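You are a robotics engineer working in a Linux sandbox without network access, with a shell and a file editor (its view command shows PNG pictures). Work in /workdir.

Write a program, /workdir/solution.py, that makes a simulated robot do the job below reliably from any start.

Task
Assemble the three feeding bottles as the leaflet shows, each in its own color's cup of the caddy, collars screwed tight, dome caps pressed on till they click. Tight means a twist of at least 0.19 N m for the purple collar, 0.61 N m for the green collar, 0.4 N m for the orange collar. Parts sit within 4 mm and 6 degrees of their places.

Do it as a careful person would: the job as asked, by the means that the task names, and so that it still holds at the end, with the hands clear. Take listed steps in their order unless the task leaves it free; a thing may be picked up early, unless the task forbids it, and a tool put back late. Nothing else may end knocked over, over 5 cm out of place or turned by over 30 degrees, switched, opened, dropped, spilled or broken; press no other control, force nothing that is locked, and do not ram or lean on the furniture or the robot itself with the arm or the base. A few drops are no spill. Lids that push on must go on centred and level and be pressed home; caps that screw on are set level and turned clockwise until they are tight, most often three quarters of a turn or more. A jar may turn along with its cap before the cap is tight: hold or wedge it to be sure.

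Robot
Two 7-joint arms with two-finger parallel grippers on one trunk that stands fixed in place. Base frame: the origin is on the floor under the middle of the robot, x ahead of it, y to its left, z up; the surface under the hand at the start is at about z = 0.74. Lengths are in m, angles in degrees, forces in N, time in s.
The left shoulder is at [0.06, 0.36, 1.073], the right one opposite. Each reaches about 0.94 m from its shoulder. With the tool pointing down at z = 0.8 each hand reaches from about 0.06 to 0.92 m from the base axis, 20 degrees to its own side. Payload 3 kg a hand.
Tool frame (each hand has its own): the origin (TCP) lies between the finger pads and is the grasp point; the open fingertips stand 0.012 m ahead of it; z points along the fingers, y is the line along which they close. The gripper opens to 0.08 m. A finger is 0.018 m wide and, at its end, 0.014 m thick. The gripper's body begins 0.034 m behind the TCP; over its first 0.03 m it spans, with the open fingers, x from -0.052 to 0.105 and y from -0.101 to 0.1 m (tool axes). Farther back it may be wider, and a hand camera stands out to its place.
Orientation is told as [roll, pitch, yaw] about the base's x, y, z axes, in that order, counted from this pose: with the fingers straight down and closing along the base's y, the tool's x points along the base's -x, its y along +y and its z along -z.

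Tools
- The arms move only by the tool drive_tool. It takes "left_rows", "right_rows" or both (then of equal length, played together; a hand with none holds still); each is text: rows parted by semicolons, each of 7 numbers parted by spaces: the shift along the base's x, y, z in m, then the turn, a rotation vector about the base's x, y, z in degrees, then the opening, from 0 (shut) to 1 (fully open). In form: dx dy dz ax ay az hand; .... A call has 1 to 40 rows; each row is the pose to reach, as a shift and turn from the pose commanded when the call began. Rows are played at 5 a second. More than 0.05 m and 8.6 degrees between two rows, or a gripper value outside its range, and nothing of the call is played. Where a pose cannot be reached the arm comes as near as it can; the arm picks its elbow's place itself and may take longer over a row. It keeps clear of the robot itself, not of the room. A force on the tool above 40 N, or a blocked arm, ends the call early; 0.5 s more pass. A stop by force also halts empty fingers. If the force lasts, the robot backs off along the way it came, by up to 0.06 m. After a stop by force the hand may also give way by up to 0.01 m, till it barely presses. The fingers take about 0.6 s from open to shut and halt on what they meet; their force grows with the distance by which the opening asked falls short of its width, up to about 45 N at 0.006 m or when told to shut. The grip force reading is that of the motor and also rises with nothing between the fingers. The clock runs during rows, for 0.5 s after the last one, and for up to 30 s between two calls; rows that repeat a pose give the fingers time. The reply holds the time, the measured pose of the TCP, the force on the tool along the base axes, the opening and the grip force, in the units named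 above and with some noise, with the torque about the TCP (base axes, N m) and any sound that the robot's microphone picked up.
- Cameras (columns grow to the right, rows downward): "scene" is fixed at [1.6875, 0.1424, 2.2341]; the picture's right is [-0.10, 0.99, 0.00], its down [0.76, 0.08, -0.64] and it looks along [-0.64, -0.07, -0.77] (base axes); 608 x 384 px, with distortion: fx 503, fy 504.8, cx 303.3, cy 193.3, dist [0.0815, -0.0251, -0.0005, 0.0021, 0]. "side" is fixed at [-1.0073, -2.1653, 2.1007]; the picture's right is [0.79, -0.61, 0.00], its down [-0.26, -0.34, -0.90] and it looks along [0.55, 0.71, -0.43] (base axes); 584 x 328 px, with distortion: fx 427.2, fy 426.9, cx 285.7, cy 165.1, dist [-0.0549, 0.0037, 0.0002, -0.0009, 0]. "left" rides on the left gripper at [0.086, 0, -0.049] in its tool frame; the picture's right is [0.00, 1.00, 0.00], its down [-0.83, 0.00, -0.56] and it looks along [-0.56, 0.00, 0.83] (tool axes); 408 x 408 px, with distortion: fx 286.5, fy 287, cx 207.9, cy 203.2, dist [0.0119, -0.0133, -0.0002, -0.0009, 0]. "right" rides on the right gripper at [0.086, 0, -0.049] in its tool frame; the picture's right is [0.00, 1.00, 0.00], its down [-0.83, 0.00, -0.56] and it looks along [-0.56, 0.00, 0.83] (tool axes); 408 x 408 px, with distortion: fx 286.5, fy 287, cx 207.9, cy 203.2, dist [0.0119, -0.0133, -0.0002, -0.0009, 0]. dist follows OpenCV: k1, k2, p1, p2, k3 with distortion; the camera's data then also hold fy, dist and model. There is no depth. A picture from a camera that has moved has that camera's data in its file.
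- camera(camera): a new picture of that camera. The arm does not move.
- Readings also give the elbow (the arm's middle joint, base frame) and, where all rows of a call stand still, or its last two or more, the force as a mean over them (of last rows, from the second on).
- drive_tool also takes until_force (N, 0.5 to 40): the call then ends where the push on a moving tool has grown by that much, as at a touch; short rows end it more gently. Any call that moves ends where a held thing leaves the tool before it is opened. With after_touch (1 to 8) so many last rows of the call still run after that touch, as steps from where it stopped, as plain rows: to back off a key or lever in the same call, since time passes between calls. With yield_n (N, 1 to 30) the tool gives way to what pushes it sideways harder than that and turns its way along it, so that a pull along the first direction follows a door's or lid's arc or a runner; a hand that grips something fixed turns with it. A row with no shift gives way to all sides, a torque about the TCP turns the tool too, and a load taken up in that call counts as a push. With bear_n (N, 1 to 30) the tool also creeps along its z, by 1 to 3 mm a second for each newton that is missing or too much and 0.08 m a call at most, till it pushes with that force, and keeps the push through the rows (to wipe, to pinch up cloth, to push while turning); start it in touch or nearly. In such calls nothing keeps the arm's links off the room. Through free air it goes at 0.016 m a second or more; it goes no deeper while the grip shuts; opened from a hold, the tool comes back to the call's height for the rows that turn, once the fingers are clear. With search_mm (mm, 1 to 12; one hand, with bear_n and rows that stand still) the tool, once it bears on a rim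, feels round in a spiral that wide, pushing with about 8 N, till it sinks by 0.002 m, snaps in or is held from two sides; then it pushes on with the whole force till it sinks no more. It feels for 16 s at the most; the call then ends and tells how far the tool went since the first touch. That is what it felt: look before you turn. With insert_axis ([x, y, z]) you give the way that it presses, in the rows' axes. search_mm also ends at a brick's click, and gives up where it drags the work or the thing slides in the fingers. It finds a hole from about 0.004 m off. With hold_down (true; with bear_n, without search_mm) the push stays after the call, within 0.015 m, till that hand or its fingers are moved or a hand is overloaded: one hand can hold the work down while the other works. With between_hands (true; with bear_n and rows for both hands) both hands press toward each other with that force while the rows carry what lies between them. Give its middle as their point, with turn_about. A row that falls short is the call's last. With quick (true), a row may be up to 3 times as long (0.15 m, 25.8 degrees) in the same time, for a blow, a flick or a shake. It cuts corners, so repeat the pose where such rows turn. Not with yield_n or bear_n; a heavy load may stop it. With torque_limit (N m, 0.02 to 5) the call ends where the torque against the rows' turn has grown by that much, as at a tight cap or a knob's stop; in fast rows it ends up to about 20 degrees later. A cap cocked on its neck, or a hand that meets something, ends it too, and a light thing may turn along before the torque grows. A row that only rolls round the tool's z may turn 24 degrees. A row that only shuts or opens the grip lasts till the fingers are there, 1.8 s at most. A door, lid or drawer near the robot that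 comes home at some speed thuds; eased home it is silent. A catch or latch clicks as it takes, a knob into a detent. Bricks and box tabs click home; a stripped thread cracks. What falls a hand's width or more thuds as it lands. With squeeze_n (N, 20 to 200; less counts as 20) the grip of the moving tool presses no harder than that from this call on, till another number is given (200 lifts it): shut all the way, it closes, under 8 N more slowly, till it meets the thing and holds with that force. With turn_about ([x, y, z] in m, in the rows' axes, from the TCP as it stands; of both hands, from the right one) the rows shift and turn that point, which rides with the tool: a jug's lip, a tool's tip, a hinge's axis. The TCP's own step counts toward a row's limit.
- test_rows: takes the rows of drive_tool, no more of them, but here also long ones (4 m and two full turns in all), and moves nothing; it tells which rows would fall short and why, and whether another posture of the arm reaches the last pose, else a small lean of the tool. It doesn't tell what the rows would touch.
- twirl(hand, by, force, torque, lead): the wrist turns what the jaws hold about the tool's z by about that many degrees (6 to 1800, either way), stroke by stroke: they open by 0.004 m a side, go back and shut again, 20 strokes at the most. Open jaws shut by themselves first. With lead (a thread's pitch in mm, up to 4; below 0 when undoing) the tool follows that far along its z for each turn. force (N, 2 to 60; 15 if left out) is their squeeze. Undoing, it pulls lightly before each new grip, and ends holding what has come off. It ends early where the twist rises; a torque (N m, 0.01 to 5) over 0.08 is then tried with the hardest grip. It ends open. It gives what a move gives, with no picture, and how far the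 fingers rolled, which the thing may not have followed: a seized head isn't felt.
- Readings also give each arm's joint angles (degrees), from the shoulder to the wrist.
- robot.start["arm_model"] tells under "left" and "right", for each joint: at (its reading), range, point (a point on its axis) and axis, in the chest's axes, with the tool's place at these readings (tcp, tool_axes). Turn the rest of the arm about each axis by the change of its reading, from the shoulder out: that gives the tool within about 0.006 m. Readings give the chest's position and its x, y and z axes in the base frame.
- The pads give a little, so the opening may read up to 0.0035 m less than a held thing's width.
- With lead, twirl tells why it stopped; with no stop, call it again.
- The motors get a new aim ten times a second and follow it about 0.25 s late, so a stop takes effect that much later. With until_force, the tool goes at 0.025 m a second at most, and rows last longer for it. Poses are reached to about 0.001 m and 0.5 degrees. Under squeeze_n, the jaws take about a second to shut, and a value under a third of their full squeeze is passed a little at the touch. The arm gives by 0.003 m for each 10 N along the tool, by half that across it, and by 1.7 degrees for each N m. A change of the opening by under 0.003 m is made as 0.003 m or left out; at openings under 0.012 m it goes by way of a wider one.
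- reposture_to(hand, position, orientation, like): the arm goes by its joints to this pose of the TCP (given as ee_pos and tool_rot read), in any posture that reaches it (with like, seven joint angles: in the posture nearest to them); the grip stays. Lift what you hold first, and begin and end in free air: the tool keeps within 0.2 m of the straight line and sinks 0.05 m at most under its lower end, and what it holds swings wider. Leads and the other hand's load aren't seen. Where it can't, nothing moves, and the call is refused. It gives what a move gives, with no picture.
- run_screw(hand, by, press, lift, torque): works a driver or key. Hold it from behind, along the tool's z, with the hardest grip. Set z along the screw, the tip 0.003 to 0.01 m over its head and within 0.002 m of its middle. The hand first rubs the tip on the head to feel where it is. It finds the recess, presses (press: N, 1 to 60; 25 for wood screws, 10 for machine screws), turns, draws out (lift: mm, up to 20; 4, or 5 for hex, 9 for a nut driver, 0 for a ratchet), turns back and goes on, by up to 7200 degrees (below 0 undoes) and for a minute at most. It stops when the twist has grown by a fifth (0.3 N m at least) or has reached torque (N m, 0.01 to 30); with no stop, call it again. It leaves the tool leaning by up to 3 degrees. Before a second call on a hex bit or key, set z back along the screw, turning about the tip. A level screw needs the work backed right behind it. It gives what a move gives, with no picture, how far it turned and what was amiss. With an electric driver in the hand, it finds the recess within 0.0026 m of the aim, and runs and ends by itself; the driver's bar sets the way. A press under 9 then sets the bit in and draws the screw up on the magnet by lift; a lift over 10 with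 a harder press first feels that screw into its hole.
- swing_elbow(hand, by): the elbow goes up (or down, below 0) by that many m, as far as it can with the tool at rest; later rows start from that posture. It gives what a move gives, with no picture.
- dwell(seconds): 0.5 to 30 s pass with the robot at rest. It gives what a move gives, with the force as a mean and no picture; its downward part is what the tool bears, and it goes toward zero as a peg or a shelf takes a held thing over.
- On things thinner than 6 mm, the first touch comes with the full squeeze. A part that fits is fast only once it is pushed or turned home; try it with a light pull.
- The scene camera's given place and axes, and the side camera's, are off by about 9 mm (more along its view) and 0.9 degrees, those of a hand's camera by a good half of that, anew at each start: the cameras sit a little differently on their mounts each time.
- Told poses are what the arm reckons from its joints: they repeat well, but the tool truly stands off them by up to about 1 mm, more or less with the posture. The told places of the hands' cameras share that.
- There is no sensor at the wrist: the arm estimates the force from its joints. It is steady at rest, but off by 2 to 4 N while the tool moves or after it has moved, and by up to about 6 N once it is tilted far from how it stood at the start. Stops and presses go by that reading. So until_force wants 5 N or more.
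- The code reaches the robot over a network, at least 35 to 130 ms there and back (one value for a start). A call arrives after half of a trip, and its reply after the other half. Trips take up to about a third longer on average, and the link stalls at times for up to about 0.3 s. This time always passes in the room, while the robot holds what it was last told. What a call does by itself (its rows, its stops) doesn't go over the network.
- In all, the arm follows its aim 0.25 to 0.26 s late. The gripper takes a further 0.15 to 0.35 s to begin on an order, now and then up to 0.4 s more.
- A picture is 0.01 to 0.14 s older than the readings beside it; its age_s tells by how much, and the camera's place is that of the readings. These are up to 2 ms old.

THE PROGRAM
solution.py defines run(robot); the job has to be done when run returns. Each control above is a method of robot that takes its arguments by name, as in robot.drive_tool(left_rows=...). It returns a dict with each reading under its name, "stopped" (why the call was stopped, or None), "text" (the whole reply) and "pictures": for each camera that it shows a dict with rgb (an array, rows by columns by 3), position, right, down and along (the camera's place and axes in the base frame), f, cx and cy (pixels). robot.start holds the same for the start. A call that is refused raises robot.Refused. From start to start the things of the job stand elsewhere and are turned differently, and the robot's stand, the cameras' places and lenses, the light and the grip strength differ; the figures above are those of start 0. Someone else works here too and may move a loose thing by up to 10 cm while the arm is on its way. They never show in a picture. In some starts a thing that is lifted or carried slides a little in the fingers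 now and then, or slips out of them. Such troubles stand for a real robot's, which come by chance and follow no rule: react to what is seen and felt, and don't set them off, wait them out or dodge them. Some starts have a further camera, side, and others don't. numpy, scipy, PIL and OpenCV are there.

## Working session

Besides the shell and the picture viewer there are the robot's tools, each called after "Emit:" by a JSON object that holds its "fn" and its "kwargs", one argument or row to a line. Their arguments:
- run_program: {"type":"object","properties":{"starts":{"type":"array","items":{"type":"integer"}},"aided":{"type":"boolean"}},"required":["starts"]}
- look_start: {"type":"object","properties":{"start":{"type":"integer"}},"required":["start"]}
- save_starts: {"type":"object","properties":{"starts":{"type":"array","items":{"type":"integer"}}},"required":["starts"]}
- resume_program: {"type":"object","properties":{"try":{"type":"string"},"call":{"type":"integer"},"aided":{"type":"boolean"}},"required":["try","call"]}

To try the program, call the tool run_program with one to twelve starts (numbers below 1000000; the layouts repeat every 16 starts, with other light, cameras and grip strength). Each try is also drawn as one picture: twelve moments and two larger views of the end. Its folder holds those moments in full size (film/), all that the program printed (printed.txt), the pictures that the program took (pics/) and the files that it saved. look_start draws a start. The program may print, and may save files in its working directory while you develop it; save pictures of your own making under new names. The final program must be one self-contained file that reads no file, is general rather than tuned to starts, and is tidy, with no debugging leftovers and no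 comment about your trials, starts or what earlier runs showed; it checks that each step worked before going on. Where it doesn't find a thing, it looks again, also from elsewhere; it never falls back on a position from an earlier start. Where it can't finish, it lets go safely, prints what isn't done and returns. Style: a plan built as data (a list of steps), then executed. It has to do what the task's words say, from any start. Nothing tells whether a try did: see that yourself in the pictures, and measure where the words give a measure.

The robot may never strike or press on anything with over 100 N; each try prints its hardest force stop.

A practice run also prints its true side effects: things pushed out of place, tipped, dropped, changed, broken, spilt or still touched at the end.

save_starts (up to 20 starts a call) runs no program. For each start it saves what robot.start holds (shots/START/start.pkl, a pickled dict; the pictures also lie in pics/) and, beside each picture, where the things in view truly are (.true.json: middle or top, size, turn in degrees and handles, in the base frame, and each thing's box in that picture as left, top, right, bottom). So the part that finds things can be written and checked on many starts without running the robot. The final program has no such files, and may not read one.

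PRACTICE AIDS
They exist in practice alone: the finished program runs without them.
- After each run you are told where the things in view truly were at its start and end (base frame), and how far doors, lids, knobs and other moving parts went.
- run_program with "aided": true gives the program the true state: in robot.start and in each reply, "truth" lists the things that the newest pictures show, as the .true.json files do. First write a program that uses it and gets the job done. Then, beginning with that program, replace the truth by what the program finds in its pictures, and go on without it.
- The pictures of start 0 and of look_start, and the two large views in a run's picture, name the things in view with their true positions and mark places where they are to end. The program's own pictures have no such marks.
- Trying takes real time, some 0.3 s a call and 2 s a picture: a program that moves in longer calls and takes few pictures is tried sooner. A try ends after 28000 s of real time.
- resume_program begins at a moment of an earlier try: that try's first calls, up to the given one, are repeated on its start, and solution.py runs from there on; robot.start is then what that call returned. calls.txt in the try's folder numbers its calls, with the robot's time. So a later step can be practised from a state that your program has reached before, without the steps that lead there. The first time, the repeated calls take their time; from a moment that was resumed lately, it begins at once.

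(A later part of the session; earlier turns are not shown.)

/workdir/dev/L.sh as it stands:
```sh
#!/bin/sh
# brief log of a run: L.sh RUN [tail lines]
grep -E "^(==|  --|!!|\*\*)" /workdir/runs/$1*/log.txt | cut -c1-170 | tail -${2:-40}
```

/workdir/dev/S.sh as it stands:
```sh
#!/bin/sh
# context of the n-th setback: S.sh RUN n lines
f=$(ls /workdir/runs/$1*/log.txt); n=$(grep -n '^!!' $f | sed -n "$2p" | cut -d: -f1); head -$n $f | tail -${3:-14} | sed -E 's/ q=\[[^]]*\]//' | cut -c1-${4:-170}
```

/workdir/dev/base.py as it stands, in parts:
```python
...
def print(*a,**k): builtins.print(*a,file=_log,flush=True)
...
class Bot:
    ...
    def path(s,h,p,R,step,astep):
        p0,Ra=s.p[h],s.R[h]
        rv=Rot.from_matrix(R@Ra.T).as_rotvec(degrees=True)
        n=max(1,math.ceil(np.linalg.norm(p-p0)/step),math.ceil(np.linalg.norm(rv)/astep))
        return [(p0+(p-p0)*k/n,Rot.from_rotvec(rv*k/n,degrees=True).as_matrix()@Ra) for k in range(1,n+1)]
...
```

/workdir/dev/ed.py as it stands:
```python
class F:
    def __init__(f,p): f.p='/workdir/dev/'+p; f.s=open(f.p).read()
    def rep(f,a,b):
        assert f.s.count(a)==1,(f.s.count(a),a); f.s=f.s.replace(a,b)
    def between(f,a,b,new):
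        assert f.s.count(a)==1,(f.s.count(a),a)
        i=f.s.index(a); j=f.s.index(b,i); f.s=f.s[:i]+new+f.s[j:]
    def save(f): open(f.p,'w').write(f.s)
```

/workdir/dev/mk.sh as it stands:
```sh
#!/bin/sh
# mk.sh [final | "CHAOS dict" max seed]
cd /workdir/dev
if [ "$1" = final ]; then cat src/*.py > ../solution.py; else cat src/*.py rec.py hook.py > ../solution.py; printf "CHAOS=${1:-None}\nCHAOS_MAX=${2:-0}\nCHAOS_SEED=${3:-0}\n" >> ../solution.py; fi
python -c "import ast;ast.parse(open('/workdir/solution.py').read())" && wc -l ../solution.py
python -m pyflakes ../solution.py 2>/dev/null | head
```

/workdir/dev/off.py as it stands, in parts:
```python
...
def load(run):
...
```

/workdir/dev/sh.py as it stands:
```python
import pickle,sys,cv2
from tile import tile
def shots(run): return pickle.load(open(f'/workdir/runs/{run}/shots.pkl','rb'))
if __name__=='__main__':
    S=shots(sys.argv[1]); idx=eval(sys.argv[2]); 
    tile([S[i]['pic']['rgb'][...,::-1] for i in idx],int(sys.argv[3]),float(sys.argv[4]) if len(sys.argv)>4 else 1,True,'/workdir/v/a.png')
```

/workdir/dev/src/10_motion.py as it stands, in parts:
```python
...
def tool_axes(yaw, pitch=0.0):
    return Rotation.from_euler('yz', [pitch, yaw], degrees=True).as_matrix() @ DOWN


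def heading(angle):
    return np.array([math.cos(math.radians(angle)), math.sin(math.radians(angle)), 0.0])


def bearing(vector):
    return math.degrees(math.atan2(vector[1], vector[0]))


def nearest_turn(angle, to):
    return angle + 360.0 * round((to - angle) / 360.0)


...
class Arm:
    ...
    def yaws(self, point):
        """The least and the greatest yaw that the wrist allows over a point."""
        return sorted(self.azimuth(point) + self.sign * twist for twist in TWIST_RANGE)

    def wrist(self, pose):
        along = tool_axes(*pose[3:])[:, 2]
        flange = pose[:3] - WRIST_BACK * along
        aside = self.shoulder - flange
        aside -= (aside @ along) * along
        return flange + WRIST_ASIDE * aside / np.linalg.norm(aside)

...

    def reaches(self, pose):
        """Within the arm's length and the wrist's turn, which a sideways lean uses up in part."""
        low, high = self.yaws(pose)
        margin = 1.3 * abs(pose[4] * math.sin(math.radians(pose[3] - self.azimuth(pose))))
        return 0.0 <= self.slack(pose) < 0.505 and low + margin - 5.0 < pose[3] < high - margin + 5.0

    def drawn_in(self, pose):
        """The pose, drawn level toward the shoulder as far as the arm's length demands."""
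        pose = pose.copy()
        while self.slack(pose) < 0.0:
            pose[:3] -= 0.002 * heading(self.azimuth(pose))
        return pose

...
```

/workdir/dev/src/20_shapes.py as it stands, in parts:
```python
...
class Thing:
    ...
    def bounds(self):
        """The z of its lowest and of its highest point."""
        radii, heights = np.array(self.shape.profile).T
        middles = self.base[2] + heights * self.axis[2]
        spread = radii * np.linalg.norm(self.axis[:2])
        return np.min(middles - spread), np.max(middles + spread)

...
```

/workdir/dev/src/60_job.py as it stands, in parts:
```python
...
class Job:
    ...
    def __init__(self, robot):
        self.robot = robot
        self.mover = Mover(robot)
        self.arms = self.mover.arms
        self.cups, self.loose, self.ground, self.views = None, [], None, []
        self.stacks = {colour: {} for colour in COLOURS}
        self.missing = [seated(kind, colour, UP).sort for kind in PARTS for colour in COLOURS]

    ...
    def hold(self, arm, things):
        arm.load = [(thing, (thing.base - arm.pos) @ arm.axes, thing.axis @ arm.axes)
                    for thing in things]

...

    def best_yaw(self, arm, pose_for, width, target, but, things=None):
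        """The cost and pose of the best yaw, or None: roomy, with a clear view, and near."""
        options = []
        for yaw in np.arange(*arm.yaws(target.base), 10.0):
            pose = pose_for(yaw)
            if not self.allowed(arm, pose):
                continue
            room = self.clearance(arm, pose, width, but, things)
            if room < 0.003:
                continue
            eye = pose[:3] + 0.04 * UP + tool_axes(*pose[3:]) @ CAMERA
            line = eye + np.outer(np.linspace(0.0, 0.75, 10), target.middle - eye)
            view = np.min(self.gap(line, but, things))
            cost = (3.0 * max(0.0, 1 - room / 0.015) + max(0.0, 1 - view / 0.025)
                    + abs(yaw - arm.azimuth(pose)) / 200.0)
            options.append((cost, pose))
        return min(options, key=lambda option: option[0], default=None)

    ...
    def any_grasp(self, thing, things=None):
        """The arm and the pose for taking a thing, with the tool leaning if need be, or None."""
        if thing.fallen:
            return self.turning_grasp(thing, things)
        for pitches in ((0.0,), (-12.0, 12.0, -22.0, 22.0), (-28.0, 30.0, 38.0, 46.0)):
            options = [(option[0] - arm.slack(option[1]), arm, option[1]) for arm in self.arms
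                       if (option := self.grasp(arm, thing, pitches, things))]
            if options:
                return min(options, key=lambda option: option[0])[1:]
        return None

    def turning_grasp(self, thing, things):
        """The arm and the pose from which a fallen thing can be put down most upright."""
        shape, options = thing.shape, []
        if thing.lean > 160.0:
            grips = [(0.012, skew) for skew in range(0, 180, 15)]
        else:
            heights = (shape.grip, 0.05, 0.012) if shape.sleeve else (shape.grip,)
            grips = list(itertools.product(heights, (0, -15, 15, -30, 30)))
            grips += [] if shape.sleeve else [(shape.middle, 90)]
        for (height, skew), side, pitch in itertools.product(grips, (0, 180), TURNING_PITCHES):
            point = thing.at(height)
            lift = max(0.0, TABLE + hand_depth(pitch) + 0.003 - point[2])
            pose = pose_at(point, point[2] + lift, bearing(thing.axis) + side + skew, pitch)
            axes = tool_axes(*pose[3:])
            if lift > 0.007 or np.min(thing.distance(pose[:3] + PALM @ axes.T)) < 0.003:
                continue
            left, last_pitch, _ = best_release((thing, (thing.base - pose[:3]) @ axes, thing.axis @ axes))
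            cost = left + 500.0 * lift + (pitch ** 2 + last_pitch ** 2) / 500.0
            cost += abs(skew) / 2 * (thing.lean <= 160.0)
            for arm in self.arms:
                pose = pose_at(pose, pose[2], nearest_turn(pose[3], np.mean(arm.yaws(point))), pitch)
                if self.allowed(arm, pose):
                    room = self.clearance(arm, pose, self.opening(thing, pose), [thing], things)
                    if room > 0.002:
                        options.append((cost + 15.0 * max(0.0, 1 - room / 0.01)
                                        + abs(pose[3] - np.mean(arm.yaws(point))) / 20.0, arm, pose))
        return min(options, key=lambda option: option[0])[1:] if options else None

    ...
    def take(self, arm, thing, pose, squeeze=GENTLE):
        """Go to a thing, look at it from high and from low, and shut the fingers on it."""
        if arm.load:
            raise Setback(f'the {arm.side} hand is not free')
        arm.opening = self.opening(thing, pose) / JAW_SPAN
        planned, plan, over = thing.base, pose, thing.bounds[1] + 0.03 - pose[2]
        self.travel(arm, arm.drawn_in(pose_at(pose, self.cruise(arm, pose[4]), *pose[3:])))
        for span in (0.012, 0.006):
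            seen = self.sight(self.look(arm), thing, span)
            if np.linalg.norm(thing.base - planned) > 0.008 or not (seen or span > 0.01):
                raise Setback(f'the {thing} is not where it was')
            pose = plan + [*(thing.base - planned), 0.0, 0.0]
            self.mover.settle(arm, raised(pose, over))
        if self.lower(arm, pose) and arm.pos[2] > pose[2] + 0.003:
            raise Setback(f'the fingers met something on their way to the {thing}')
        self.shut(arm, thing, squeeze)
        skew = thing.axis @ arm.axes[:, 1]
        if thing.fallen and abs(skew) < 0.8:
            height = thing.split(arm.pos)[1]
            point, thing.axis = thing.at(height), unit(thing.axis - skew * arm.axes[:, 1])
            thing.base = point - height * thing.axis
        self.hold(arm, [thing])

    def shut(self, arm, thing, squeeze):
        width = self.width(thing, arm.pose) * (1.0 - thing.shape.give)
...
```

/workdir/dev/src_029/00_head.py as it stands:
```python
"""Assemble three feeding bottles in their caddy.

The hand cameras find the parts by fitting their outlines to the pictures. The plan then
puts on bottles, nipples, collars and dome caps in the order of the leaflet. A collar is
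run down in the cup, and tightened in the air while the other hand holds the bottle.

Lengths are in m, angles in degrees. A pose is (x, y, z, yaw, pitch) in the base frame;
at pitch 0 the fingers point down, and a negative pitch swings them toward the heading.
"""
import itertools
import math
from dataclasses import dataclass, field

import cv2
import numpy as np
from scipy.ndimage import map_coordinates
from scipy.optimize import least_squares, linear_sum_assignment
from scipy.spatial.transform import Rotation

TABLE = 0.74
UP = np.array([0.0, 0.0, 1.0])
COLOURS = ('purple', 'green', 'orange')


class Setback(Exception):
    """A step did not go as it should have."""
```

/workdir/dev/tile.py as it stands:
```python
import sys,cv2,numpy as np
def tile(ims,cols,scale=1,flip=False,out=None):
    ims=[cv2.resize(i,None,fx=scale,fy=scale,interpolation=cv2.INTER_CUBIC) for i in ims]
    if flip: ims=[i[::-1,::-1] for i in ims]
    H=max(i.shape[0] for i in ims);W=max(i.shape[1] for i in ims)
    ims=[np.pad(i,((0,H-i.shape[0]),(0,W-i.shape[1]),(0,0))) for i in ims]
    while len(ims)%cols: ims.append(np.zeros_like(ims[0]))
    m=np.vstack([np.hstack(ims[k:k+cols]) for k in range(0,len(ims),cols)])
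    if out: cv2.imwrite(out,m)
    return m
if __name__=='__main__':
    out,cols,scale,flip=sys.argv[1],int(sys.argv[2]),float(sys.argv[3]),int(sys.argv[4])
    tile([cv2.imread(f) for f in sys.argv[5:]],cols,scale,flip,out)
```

View /workdir/v/a.png

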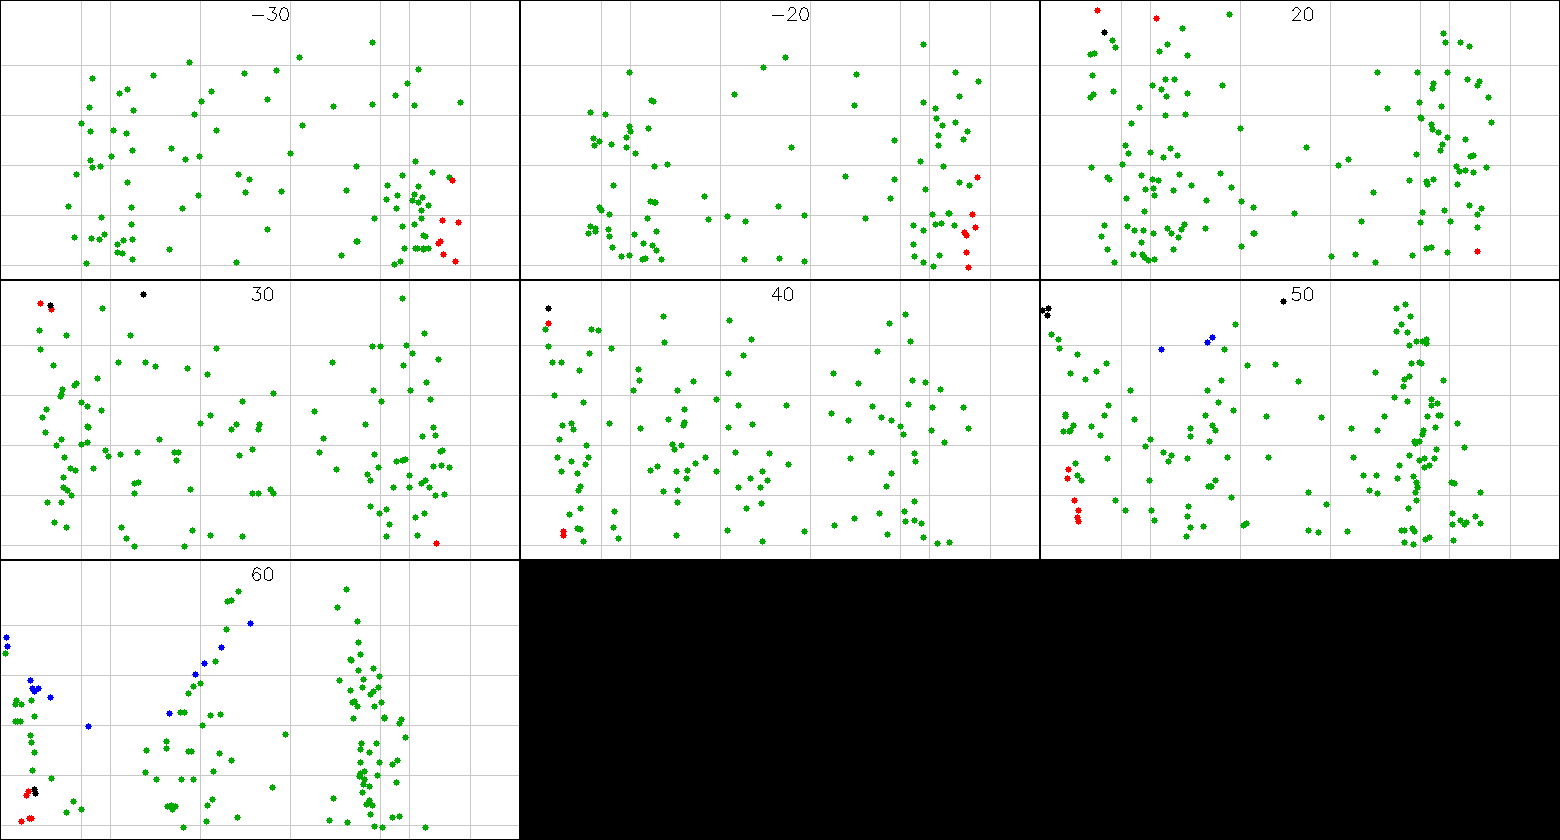

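```bash
cd /workdir/dev; cat > /tmp/e.py <<'E'
import sys; sys.path.insert(0,'/workdir/dev')
from ed import F
f=F('src/00_head.py'); f.rep('least_squares, linear_sum_assignment','least_squares'); f.save()
f=F('src/10_motion.py')
f.between('    def reaches(self, pose):','    def drawn_in','''    def reaches(self, pose):
        """Within the arm's length, and within the turn and the bend of its wrist."""
        axes, slack, azimuth = tool_axes(*pose[3:]), self.slack(pose), self.azimuth(pose)
        twist = nearest_turn(bearing((self.wrist(pose) - pose[:3]) @ axes), pose[3] - azimuth)
        return (0.0 <= slack < 0.505 - 0.002 * abs(pose[4]) and -205.0 < self.sign * twist < 118.0
                and axes[:, 2] @ heading(azimuth) + 0.5 * slack < 0.94)

''')
f.save()
f=F('src/60_job.py')
f.rep('''        for yaw in np.arange(*arm.yaws(target.base), 10.0):
''','''        for yaw in arm.azimuth(target.base) + arm.sign * np.arange(-220.0, 151.0, 10.0):
''')
f.rep('''                    + abs(yaw - arm.azimuth(pose)) / 200.0)''','''                    + abs(yaw - arm.azimuth(pose)) / 200.0 + 2.0 * self.failures(pose))''')
f.rep('(-28.0, 30.0, 38.0, 46.0)','(-28.0, 30.0, 38.0, 46.0, 54.0)')
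f.rep('''                        options.append((cost + 15.0 * max(0.0, 1 - room / 0.01)
''','''                        options.append((cost + 15.0 * max(0.0, 1 - room / 0.01) + 30.0 * self.failures(pose)
''')
f.rep('''    def best_yaw(self''','''    def failures(self, pose):
        """How often a grasp much like this one has come to nothing."""
        return sum(np.all(np.abs(pose - other) < [0.02, 0.02, 0.02, 25.0, 6.0]) for other in self.failed)

    def best_yaw(self''')
f.rep('''        self.cups, self.loose, self.ground, self.views = None, [], None, []
''','''        self.cups, self.loose, self.ground, self.views, self.failed = None, [], None, [], []
''')
f.rep('''        planned, plan, over = thing.base, pose, thing.bounds[1] + 0.03 - pose[2]
''','''        planned, plan, over = thing.base, pose, thing.bounds[1] + 0.03 - pose[2]
        self.failed.append(plan)
''')
f.rep('''            thing.base = point - height * thing.axis
        self.hold(arm, [thing])
''','''            thing.base = point - height * thing.axis
        self.hold(arm, [thing])
        self.failed.pop()
''')
f.save()
E
python /tmp/e.py; python plan.py "range(16)" | tail -n +2; ./mk.sh
```

```text
0 12 ['lr', 'rl', 'r']
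     L:orange bottle ->[0.42 0.2 ] R:orange bottle R:purple collar@-12 ->[ 0.82 -0.26] R:purple collar 5s
1 12 ['l', 'lr', 'rl']
      5s
2 12 ['', '', '']
3 12 ['rl', 'r', 'r']
     L:orange bottle@-12 ->[0.68 0.08] R:orange bottle 4s
4 12 ['lr', 'lr', 'l']
     R:nipple ->[ 0.54 -0.24] L:nipple R:orange collar ->[ 0.54 -0.24] L:orange collar 4s
5 12 ['rl', 'r', 'r']
     L:orange bottle ->[0.64 0.14] R:orange bottle 4s
6 12 ['rl', 'rl', 'rl']
      4s
7 12 ['rl', 'r', 'r']
     L:orange bottle ->[0.54 0.  ] R:orange bottle 4s
8 12 ['r', 'rl', 'rl']
     L:nipple@-12 ->[0.8 0.2] L:nipple L:purple dome ->[0.56 0.22] R:purple dome 4s
9 12 ['l', 'rl', 'r']
     R:purple collar ->[ 0.5  -0.24] L:purple collar R:orange collar@-22 ->[ 0.82 -0.32] R:orange collar 4s
10 12 ['l', 'rl', 'r']
     L:orange bottle ->[0.58 0.2 ] R:orange bottle R:green dome@-12 ->[ 0.82 -0.3 ] R:green dome 4s
11 12 ['rl', 'rl', 'r']
     R:green dome@-12 ->[ 0.8  -0.48] R:green dome 4s
12 12 ['rl', 'rl', 'rl']
      4s
13 12 ['rl', 'rl', 'r']
     ROOM R:nipple ->[ 0.82 -0.34] L:orange bottle ->[0.62 0.16] R:orange bottle 5s
14 12 ['lr', 'lr', 'lr']
     L:green collar@54(room 8) ->[0.8  0.24] L:green collar 3s
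15 12 ['lr', 'rl', 'r']
     L:purple bottle@-12 ->[0.82 0.26] L:purple bottle L:orange bottle ->[0.4 0.2] R:orange bottle L:orange dome ->[0.54 0.24] R:orange dome 5s
1885 ../solution.py
```

Emit:
{"fn": "run_program", "kwargs": {
  "starts": [14,15,13,9],
  "aided": true
}}

```text
start 14: the program ran to its end; ended at 956 s after 624 calls; force stops 0; side effects: none; picture: runs/034_start14/film.png
truly, at the start (base frame, m): bottle caddy middle [0.499, 0.056, 0.758], turned -179.0 degrees; purple feeding bottle middle [0.705, 0.183, 0.793], turned 95.0 degrees; bottle nipple middle [0.688, -0.183, 0.762], turned 31.0 degrees; green feeding bottle middle [0.582, -0.187, 0.793], turned -69.0 degrees; bottle nipple middle [0.717, 0.048, 0.762], turned -30.0 degrees; orange feeding bottle middle [0.731, 0.451, 0.793], turned -113.0 degrees; bottle nipple middle [0.744, -0.05, 0.762], turned 60.0 degrees; purple collar middle [0.751, -0.269, 0.752], turned 86.0 degrees; purple dome cap middle [0.5, 0.189, 0.76], turned 48.0 degrees; green collar middle [0.93, 0.331, 0.752], turned -47.0 degrees; green dome cap middle [0.768, -0.141, 0.76], turned 114.0 degrees; orange collar middle [0.583, -0.325, 0.752], turned -11.0 degrees; orange dome cap middle [0.811, 0.348, 0.76], turned 8.0 degrees
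truly, at the end (base frame, m): bottle caddy middle [0.499, 0.058, 0.758], turned -178.0 degrees; purple feeding bottle middle [0.584, 0.06, 0.802], turned -135.0 degrees; bottle nipple middle [0.416, 0.055, 0.872], turned -165.0 degrees; green feeding bottle middle [0.499, 0.057, 0.802], turned 94.0 degrees; bottle nipple middle [0.585, 0.059, 0.872], turned 120.0 degrees; orange feeding bottle middle [0.415, 0.055, 0.802], turned -26.0 degrees; bottle nipple middle [0.499, 0.058, 0.872], turned -142.0 degrees; purple collar middle [0.584, 0.06, 0.856], turned 22.0 degrees; purple dome cap middle [0.584, 0.06, 0.882], turned 59.0 degrees; green collar middle [0.499, 0.057, 0.856], turned -50.0 degrees; green dome cap middle [0.499, 0.057, 0.882], turned 143.0 degrees; orange collar middle [0.415, 0.055, 0.856], turned -56.0 degrees; orange dome cap middle [0.415, 0.055, 0.882], turned -31.0 degrees
Done.

start 15: the program ran to its end; ended at 1001 s after 678 calls; force stops 0; side effects: none; picture: runs/034_start15/film.png
truly, at the start (base frame, m): bottle caddy middle [0.685, -0.052, 0.758], turned -90.0 degrees; purple feeding bottle middle [0.862, 0.24, 0.793], turned -55.0 degrees; bottle nipple middle [0.566, 0.025, 0.762], turned -170.0 degrees; green feeding bottle middle [0.696, -0.447, 0.793], turned 157.0 degrees; bottle nipple middle [0.443, 0.023, 0.762], turned 176.0 degrees; orange feeding bottle middle [0.398, 0.209, 0.793], turned 169.0 degrees; bottle nipple middle [0.43, -0.202, 0.762], turned -87.0 degrees; purple collar middle [0.673, -0.287, 0.752], turned 73.0 degrees; purple dome cap middle [0.69, 0.19, 0.76], turned 112.0 degrees; green collar middle [0.547, 0.209, 0.752], turned 34.0 degrees; green dome cap middle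 [0.518, -0.095, 0.76], turned -147.0 degrees; orange collar middle [0.519, -0.222, 0.752], turned -16.0 degrees; orange dome cap middle [0.596, 0.363, 0.76], turned 122.0 degrees
truly, at the end (base frame, m): bottle caddy middle [0.685, -0.052, 0.758], turned -90.0 degrees; purple feeding bottle middle [0.685, 0.032, 0.802], turned 63.0 degrees; bottle nipple middle [0.685, 0.033, 0.872], turned -28.0 degrees; green feeding bottle middle [0.684, -0.052, 0.802], turned -18.0 degrees; bottle nipple middle [0.684, -0.053, 0.872], turned -40.0 degrees; orange feeding bottle middle [0.686, -0.137, 0.802], turned -81.0 degrees; bottle nipple middle [0.685, -0.136, 0.872], turned 69.0 degrees; purple collar middle [0.685, 0.032, 0.856], turned 17.0 degrees; purple dome cap middle [0.685, 0.032, 0.882], turned 100.0 degrees; green collar middle [0.684, -0.052, 0.856], turned -81.0 degrees; green dome cap middle [0.684, -0.052, 0.882], turned -140.0 degrees; orange collar middle [0.686, -0.137, 0.856], turned -94.0 degrees; orange dome cap middle [0.686, -0.137, 0.882], turned 85.0 degrees
Done.

start 13: the program ran to its end; ended at 1321 s after 875 calls; force stops 2, the hardest at 40 N; side effects: none; picture: runs/034_start13/film.png
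truly, at the start (base frame, m): bottle caddy middle [0.69, -0.09, 0.758], turned -90.0 degrees; purple feeding bottle middle [0.575, -0.1, 0.793], turned -162.0 degrees; bottle nipple middle [0.512, -0.185, 0.762], turned -112.0 degrees; green feeding bottle middle [0.584, -0.332, 0.793], turned -168.0 degrees; bottle nipple middle [0.783, -0.089, 0.762], turned 1.0 degrees; orange feeding bottle middle [0.673, 0.186, 0.793], turned -25.0 degrees; bottle nipple middle [0.586, -0.211, 0.762], turned 77.0 degrees; purple collar middle [0.723, -0.361, 0.752], turned 77.0 degrees; purple dome cap middle [0.481, -0.016, 0.76], turned 121.0 degrees; green collar middle [0.363, -0.004, 0.752], turned -138.0 degrees; green dome cap middle [0.471, -0.439, 0.76], turned 2.0 degrees; orange collar middle [0.639, -0.459, 0.752], turned 89.0 degrees; orange dome cap middle [0.399, -0.18, 0.76], turned 40.0 degrees
truly, at the end (base frame, m): bottle caddy middle [0.69, -0.091, 0.758], turned -90.0 degrees; purple feeding bottle middle [0.69, -0.006, 0.802], turned -10.0 degrees; bottle nipple middle [0.69, -0.177, 0.872], turned 33.0 degrees; green feeding bottle middle [0.691, -0.091, 0.802], turned 0.0 degrees; bottle nipple middle [0.69, -0.005, 0.872], turned 168.0 degrees; orange feeding bottle middle [0.69, -0.178, 0.802], turned 140.0 degrees; bottle nipple middle [0.691, -0.09, 0.872], turned -121.0 degrees; purple collar middle [0.69, -0.006, 0.856], turned 34.0 degrees; purple dome cap middle [0.69, -0.006, 0.882], turned 110.0 degrees; green collar middle [0.691, -0.091, 0.856], turned 125.0 degrees; green dome cap middle [0.691, -0.091, 0.882], turned 39.0 degrees; orange collar middle [0.69, -0.178, 0.856], turned 33.0 degrees; orange dome cap middle [0.69, -0.178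, 0.882], turned 41.0 degrees
room round the purple cup: stopped in row 4 (right hand): the force on the tool passed its limit at 40 N (the readings are from after the stop); the commanded pose is now the measured one
recovering: stopped in row 4 (right hand): the force on the tool passed its limit at 40 N (the readings are from after the stop); the commanded pose is now the measured one
bottle on the purple cup: stopped in row 3 (right hand): the held thing left the tool; the commanded pose is now the measured one
bottle on the orange cup: stopped in row 4 (right hand): the held thing left the tool; the commanded pose is now the measured one
Done.

start 9: the program ran to its end; ended at 982 s after 677 calls; force stops 0; side effects: none; picture: runs/034_start9/film.png
truly, at the start (base frame, m): bottle caddy middle [0.754, -0.004, 0.758], turned -100.0 degrees; purple feeding bottle middle [0.72, 0.215, 0.793], turned 5.0 degrees; bottle nipple middle [0.703, -0.374, 0.762], turned 93.0 degrees; green feeding bottle middle [0.621, -0.23, 0.793], turned 63.0 degrees; bottle nipple middle [0.621, 0.092, 0.762], turned 28.0 degrees; orange feeding bottle middle [0.361, 0.103, 0.793], turned -33.0 degrees; bottle nipple middle [0.639, -0.056, 0.762], turned 62.0 degrees; purple collar middle [0.499, -0.276, 0.752], turned -160.0 degrees; purple dome cap middle [0.46, 0.313, 0.76], turned -134.0 degrees; green collar middle [0.767, 0.311, 0.752], turned 76.0 degrees; green dome cap middle [0.592, -0.371, 0.76], turned 57.0 degrees; orange collar middle [0.902, -0.317, 0.752], turned 3.0 degrees; orange dome cap middle [0.527, -0.122, 0.76], turned -93.0 degrees
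truly, at the end (base frame, m): bottle caddy middle [0.755, -0.003, 0.758], turned -100.0 degrees; purple feeding bottle middle [0.77, 0.08, 0.802], turned 134.0 degrees; bottle nipple middle [0.74, -0.086, 0.872], turned -133.0 degrees; green feeding bottle middle [0.754, -0.003, 0.802], turned 175.0 degrees; bottle nipple middle [0.771, 0.08, 0.872], turned 170.0 degrees; orange feeding bottle middle [0.741, -0.086, 0.802], turned 44.0 degrees; bottle nipple middle [0.754, -0.002, 0.872], turned 160.0 degrees; purple collar middle [0.77, 0.08, 0.856], turned 116.0 degrees; purple dome cap middle [0.77, 0.08, 0.882], turned -149.0 degrees; green collar middle [0.754, -0.003, 0.856], turned -46.0 degrees; green dome cap middle [0.754, -0.003, 0.883], turned 86.0 degrees; orange collar middle [0.741, -0.086, 0.856], turned -71.0 degrees; orange dome cap middle [0.741, -0.086, 0.882], turned -99.0 degrees
Done.
```

```bash
cd /workdir/dev; ./S.sh 034_start13 1 22 210; echo; ./S.sh 034_start13 2 8 210
```

```text
#33 pic 11 right
  -- align_cameras [[2.81, 1.32, 5.73, -0.15, 0.09, 0.2], [-2.28, 4.09, -5.07, -0.21, -0.32, -0.22]]
== bring_caddy
== shift nipple
== take right nipple
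#34 [59] R 11r p=[0.785, -0.0897, 0.8881] r=[0.0, 0.1, 10.2] F=[0.4, 0.9, 0.6] Tz=0.17 w=0.0469 
#35 pic 12 right
  -- sight True nipple [ 0.7846 -0.0906  0.74  ] lean=0.0 s=0.98 err=[ 1.6 -1.6  0.6] tilt=0
#36 [61] R 7r p=[0.7843, -0.0907, 0.8153] r=[0.0, 0.1, 10.2] F=[1.4, 1.1, -0.1] Tz=-0.01 w=0.0469 
#37 pic 13 right
  -- sight True nipple [ 0.7844 -0.0908  0.74  ] lean=0.0 s=0.91 err=[ 1.4 -1.8  0.6] tilt=0
#38 [63] R 4r p=[0.7843, -0.0907, 0.8153] r=[0.0, 0.1, 10.2] F=[1.4, 1.3, 0.0] Tz=-0.01 w=0.0469 
#39 [66] R 14r p=[0.7851, -0.0908, 0.7626] r=[0.0, 0.0, 10.2] F=[3.4, 1.8, 1.1] Tz=-0.03 w=0.0469 {'until_force': 6.0}
#40 [68] R 4r p=[0.785, -0.0907, 0.7626] r=[0.0, 0.0, 10.6] F=[2.8, 1.3, 1.1] Tz=0.08 w=0.0266 {'squeeze_n': 20}
== set_down right
#41 [69] R 3r p=[0.7847, -0.091, 0.8897] r=[0.0, 0.2, 10.6] F=[0.0, 1.6, -0.7] Tz=0.13 w=0.0266 
#42 pic 14 right
  -- see_held nipple [ 0.7841 -0.0916  0.8667] lean=0.2 s=0.49 err=[ 2.2 -0.6 -0.7] tilt=0 in tool [ 0.6 -0.5 23. ] [ 0. -0.]
#43 [73] R 9r p=[0.5404, 0.081, 0.8915] r=[0.1, 0.0, 42.5] F=[0.4, 0.5, 0.6] Tz=0.05 w=0.0261 
#44 [74] R 4r p=[0.541, 0.0807, 0.809] r=[-0.1, 0.1, 42.5] F=[0.5, 1.8, 2.1] Tz=0.18 w=0.0261 
    >> stopped in row 4 (right hand): the force on the tool passed its limit at 40 N (the readings are from after the stop); the commanded pose is now the measured one
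!! setback in set_down stopped in row 4 (right hand): the force on the tool passed its limit at 40 N (the readings are from after the stop); the commanded pose is now the measured one

#46 [76] R 2r p=[0.541, 0.0804, 0.8911] r=[0.1, 0.1, 42.5] F=[1.4, 0.4, -2.2] Tz=0.2 w=0.0261 
#47 pic 15 right
  -- see_held nipple [0.5413 0.0791 0.8596] lean=0.1 s=0.70 err=[ 2.4  0.1 -2.7] tilt=0 in tool [ 0.6 -1.3 31.5] [ 0. -0.]
#48 [78] R 1r p=[0.5409, 0.0808, 0.8995] r=[-0.1, 0.4, 42.5] F=[1.0, 1.5, -1.6] Tz=0.16 w=0.0261 
#49 [78] R 2r p=[0.5398, 0.0812, 0.8994] r=[-0.2, 0.4, 42.5] F=[1.4, 0.9, -0.8] Tz=0.21 w=0.0261 
#50 [80] R 4r p=[0.5388, 0.0823, 0.809] r=[-0.1, 0.6, 42.6] F=[1.5, 0.5, 0.0] Tz=0.21 w=0.0261 
    >> stopped in row 4 (right hand): the force on the tool passed its limit at 40 N (the readings are from after the stop); the commanded pose is now the measured one
!! setback in set_down stopped in row 4 (right hand): the force on the tool passed its limit at 40 N (the readings are from after the stop); the commanded pose is now the measured one
```

```bash
cd /workdir/dev; grep -v '^#' ../runs/034_start13/log.txt | sed -n '1,16p' | cut -c1-200; python sh.py 034_start13 "[0,1,2,3,14,15]" 3 1.2
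```

```text
  -- survey 
     purple cup [ 0.6924 -0.0064  0.749 ] lean=0.0 s=0.84 err=[ 2.4 -1.4  0. ] tilt=0
     green cup [ 0.6923 -0.0914  0.749 ] lean=0.0 s=0.88 err=[ 2.3 -1.4  0. ] tilt=0
     orange cup [ 0.6922 -0.1764  0.749 ] lean=0.0 s=0.82 err=[ 2.2 -1.4  0. ] tilt=0
     nipple [ 0.7851 -0.0907  0.74  ] lean=0.0 s=0.91 err=[ 2.1 -1.7  0.6] tilt=0
     orange collar [ 0.6409 -0.4613  0.74  ] lean=0.0 s=0.90 err=[ 1.9 -2.3 -0.1] tilt=0
     purple collar [ 0.7248 -0.3628  0.74  ] lean=0.0 s=0.90 err=[ 1.8 -1.8 -0.1] tilt=0
     green dome [ 0.4719 -0.4403  0.74  ] lean=0.0 s=0.88 err=[ 0.9 -1.3  0.5] tilt=0
     nipple [ 0.5137 -0.1865  0.74  ] lean=0.0 s=0.87 err=[ 1.7 -1.5  0.6] tilt=0
     nipple [ 0.5878 -0.212   0.74  ] lean=0.0 s=0.87 err=[ 1.8 -1.   0.7] tilt=0
     green collar [ 0.3643 -0.0046  0.74  ] lean=0.0 s=0.84 err=[ 1.3 -0.6 -0.1] tilt=0
     orange dome [ 0.4004 -0.1814  0.74  ] lean=0.0 s=0.80 err=[ 1.4 -1.4  0.5] tilt=0
     purple bottle [ 0.577  -0.1017  0.74  ] lean=0.0 s=0.74 err=[ 2.  -1.7  0. ] tilt=0
     green bottle [ 0.5859 -0.3333  0.74  ] lean=0.0 s=0.73 err=[ 1.9 -1.3  0. ] tilt=0
     orange bottle [0.6747 0.1862 0.74  ] lean=0.0 s=0.70 err=[1.7 0.2 0. ] tilt=0
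     purple dome [ 0.4817 -0.0171  0.74  ] lean=0.0 s=0.70 err=[ 0.7 -1.1  0.5] tilt=0
```

View /workdir/v/a.png

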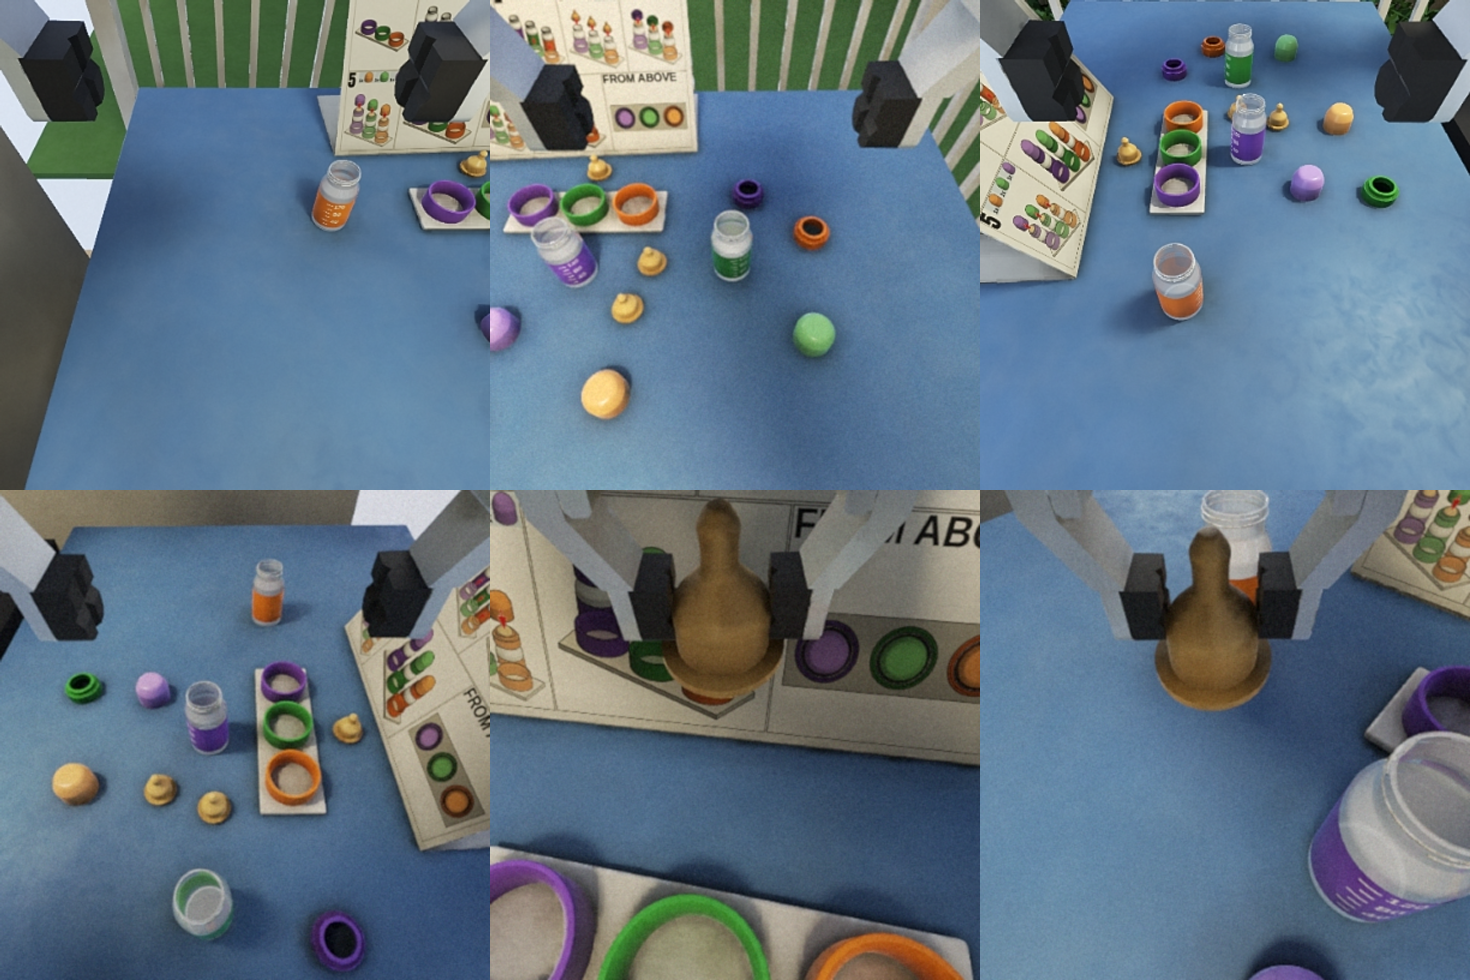

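```bash
cd /workdir/dev; python - <<'E'
import pickle
S=pickle.load(open('/workdir/runs/034_start13/shots.pkl','rb'))
for i in range(8,24):
    print(i,S[i]['n'],S[i]['tag'],[(t['centre'],t['tilt']) for t in S[i]['truth'] or [] if t['name']=='purple feeding bottle'])
E
./L.sh 034_start13 400 | sed -n '4,75p' | cut -c1-140
```

```text
8 22  [([0.575, -0.1, 0.793], 0)]
9 28  [([0.566, -0.001, 0.793], 0)]
10 30  [([0.566, -0.001, 0.793], 0)]
11 33  [([0.566, -0.001, 0.793], 0)]
12 35 take [([0.566, -0.001, 0.793], 0)]
13 37 take [([0.566, -0.001, 0.793], 0)]
14 42 set_down [([0.566, -0.001, 0.793], 0)]
15 47 set_down [([0.566, -0.003, 0.793], 0)]
16 53 set_down [([0.566, -0.003, 0.793], 0)]
17 64 set_down [([0.559, -0.009, 0.793], 0)]
18 65 set_down [([0.559, -0.009, 0.793], 0)]
19 67 set_down [([0.559, -0.009, 0.793], 0)]
20 68 set_down [([0.559, -0.009, 0.793], 0)]
21 71 set_down [([0.559, -0.009, 0.793], 0)]
22 72 set_down [([0.559, -0.009, 0.793], 0)]
23 79 set_down [([0.559, -0.009, 0.793], 0)]
== shift nipple
== take right nipple
  -- sight True nipple [ 0.7846 -0.0906  0.74  ] lean=0.0 s=0.98 err=[ 1.6 -1.6  0.6] tilt=0
  -- sight True nipple [ 0.7844 -0.0908  0.74  ] lean=0.0 s=0.91 err=[ 1.4 -1.8  0.6] tilt=0
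== set_down right
  -- see_held nipple [ 0.7841 -0.0916  0.8667] lean=0.2 s=0.49 err=[ 2.2 -0.6 -0.7] tilt=0 in tool [ 0.6 -0.5 23. ] [ 0. -0.]
!! setback in set_down stopped in row 4 (right hand): the force on the tool passed its limit at 40 N (the readings are from after the stop);
== recover
== set_down right
  -- see_held nipple [0.5413 0.0791 0.8596] lean=0.1 s=0.70 err=[ 2.4  0.1 -2.7] tilt=0 in tool [ 0.6 -1.3 31.5] [ 0. -0.]
!! setback in set_down stopped in row 4 (right hand): the force on the tool passed its limit at 40 N (the readings are from after the stop);
== recover
== set_down right
  -- see_held nipple [0.5392 0.0794 0.8686] lean=1.4 s=0.75 err=[ 2.7 -0.3 -2.8] tilt=1 in tool [ 0.6 -1.2 31.1] [0. 0.]
  -- examine True purple bottle [ 0.5607 -0.0105  0.74  ] lean=0.0 s=0.79 err=[ 1.7 -1.5  0. ] tilt=0
  -- examine True nipple [0.5385 0.0805 0.74  ] lean=0.0 s=0.86 err=[0.5 0.5 0.6] tilt=0
  -- take_stock 12 loose, missing [] cup green cup [ 0.6918 -0.091   0.749 ] lean=0.0 s=0.93 err=[ 1.8 -1.   0. ] tilt=0
== seat bottle purple
== take right purple bottle
  -- sight True purple bottle [ 0.5602 -0.0106  0.74  ] lean=0.0 s=0.81 err=[ 1.2 -1.6  0. ] tilt=0
  -- sight True purple bottle [ 0.5603 -0.0106  0.74  ] lean=0.0 s=0.83 err=[ 1.3 -1.6  0. ] tilt=0
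== put_on right purple
!! setback in put_on stopped in row 3 (right hand): the held thing left the tool; the commanded pose is now the measured one
== recover
  -- examine True purple bottle [0.5756 0.0137 0.768 ] lean=90.0 s=0.78 err=[-0.   0.4  0. ] tilt=90
  -- take_stock 12 loose, missing [] cup green cup [ 0.6921 -0.0907  0.749 ] lean=0.0 s=0.92 err=[ 2.1 -0.7  0. ] tilt=0
== seat bottle purple
== shift purple bottle
== take right purple bottle
  -- sight True purple bottle [0.5765 0.0117 0.768 ] lean=90.0 s=0.78 err=[ 0.9 -1.5  0. ] tilt=90
  -- sight True purple bottle [0.5764 0.012  0.768 ] lean=90.0 s=0.71 err=[ 0.8 -1.2  0. ] tilt=90
== set_down right
  -- see_held purple bottle [0.576  0.0117 0.8968] lean=90.1 s=0.71 err=[ 0.6 -1.7  0.7] tilt=90 in tool [12.4 -0.7 -0.9] [-57.3  -0. ]
  -- examine True purple bottle [0.3773 0.1074 0.768 ] lean=90.0 s=0.84 err=[-0.   0.3  1. ] tilt=91
== shift purple bottle
== take right purple bottle
  -- sight True purple bottle [0.378  0.1054 0.768 ] lean=90.0 s=0.92 err=[ 0.7 -1.7  1. ] tilt=91
  -- sight True purple bottle [0.3781 0.1056 0.768 ] lean=90.0 s=0.87 err=[ 0.8 -1.5  1. ] tilt=91
== set_down right
  -- see_held purple bottle [0.3778 0.1055 0.9438] lean=90.1 s=0.97 err=[ 1.7 -0.7  0.7] tilt=91 in tool [88.8 -0.5 49.9] [-49.7   0. ]
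  -- examine True purple bottle [0.3988 0.1434 0.74  ] lean=0.0 s=0.84 err=[-0.2  0.4  0. ] tilt=0
== take left purple bottle
  -- sight True purple bottle [0.3986 0.1434 0.74  ] lean=0.0 s=0.86 err=[-0.4  0.4  0. ] tilt=0
  -- sight True purple bottle [0.3988 0.1433 0.74  ] lean=0.0 s=0.86 err=[-0.2  0.3  0. ] tilt=0
== put_on left purple
  -- see_held purple bottle [ 0.6929 -0.0055  0.8055] lean=0.3 s=0.74 err=[-0.   0.3  0.5] tilt=0 in tool [  0.9   0.5 101.5] [-0.5  0.1]
  -- aim_point [ 0.6899 -0.0049  0.749 ] purple cup [ 0.6899 -0.0049  0.749 ] lean=0.0 s=0.93 err=[-0.1  0.1  0. ] tilt=0
  -- check_seat True purple bottle [ 0.6896 -0.0051  0.749 ] lean=0.0 s=0.71 err=[0.6 0.9 0. ] tilt=0
== seat bottle green
== take right green bottle
  -- sight True green bottle [ 0.5846 -0.3338  0.74  ] lean=0.0 s=0.78 err=[ 0.6 -1.8  0. ] tilt=0
  -- sight True green bottle [ 0.5849 -0.3338  0.74  ] lean=0.0 s=0.82 err=[ 0.9 -1.8  0. ] tilt=0
== put_on right green
  -- see_held green bottle [ 0.6908 -0.0905  0.8045] lean=0.1 s=0.75 err=[ 0.9 -1.5 -1.5] tilt=0 in tool [-1.000e-01 -7.000e-01  1.026e+02] 
  -- aim_point [ 0.691  -0.0916  0.749 ] green cup [ 0.691  -0.0916  0.749 ] lean=0.0 s=0.86 err=[ 1.  -1.6  0. ] tilt=0
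  -- check_seat True green bottle [ 0.6903 -0.0923  0.749 ] lean=0.0 s=0.73 err=[ 0.3 -1.3  0. ] tilt=0
== seat bottle orange
== shift orange bottle
== take left orange bottle
  -- sight True orange bottle [0.6725 0.1858 0.74  ] lean=0.0 s=0.70 err=[-0.5 -0.2  0. ] tilt=0
  -- sight True orange bottle [0.6727 0.1859 0.74  ] lean=0.0 s=0.74 err=[-0.3 -0.1  0. ] tilt=0
== set_down left
  -- see_held orange bottle [0.6725 0.1866 0.8775] lean=0.1 s=0.87 err=[-0.4  0.6  0.5] tilt=0 in tool [  0.2   0.7 101.4] [-0.2 -0.3]
== take right orange bottle
  -- sight True orange bottle [0.6212 0.1572 0.74  ] lean=0.0 s=0.59 err=[ 1.2 -1.8  0. ] tilt=0
  -- sight True orange bottle [0.6209 0.1572 0.74  ] lean=0.0 s=0.63 err=[ 0.9 -1.8  0. ] tilt=0
== put_on right orange
!! setback in put_on stopped in row 4 (right hand): the held thing left the tool; the commanded pose is now the measured one
== recover
  -- examine True orange bottle [0.626  0.1875 0.768 ] lean=90.0 s=0.87 err=[-0.6  0.9  0. ] tilt=90
  -- take_stock 10 loose, missing [] cup green cup [ 0.6919 -0.0906  0.749 ] lean=0.0 s=0.81 err=[ 1.9 -0.6  0. ] tilt=0
== seat bottle orange
```

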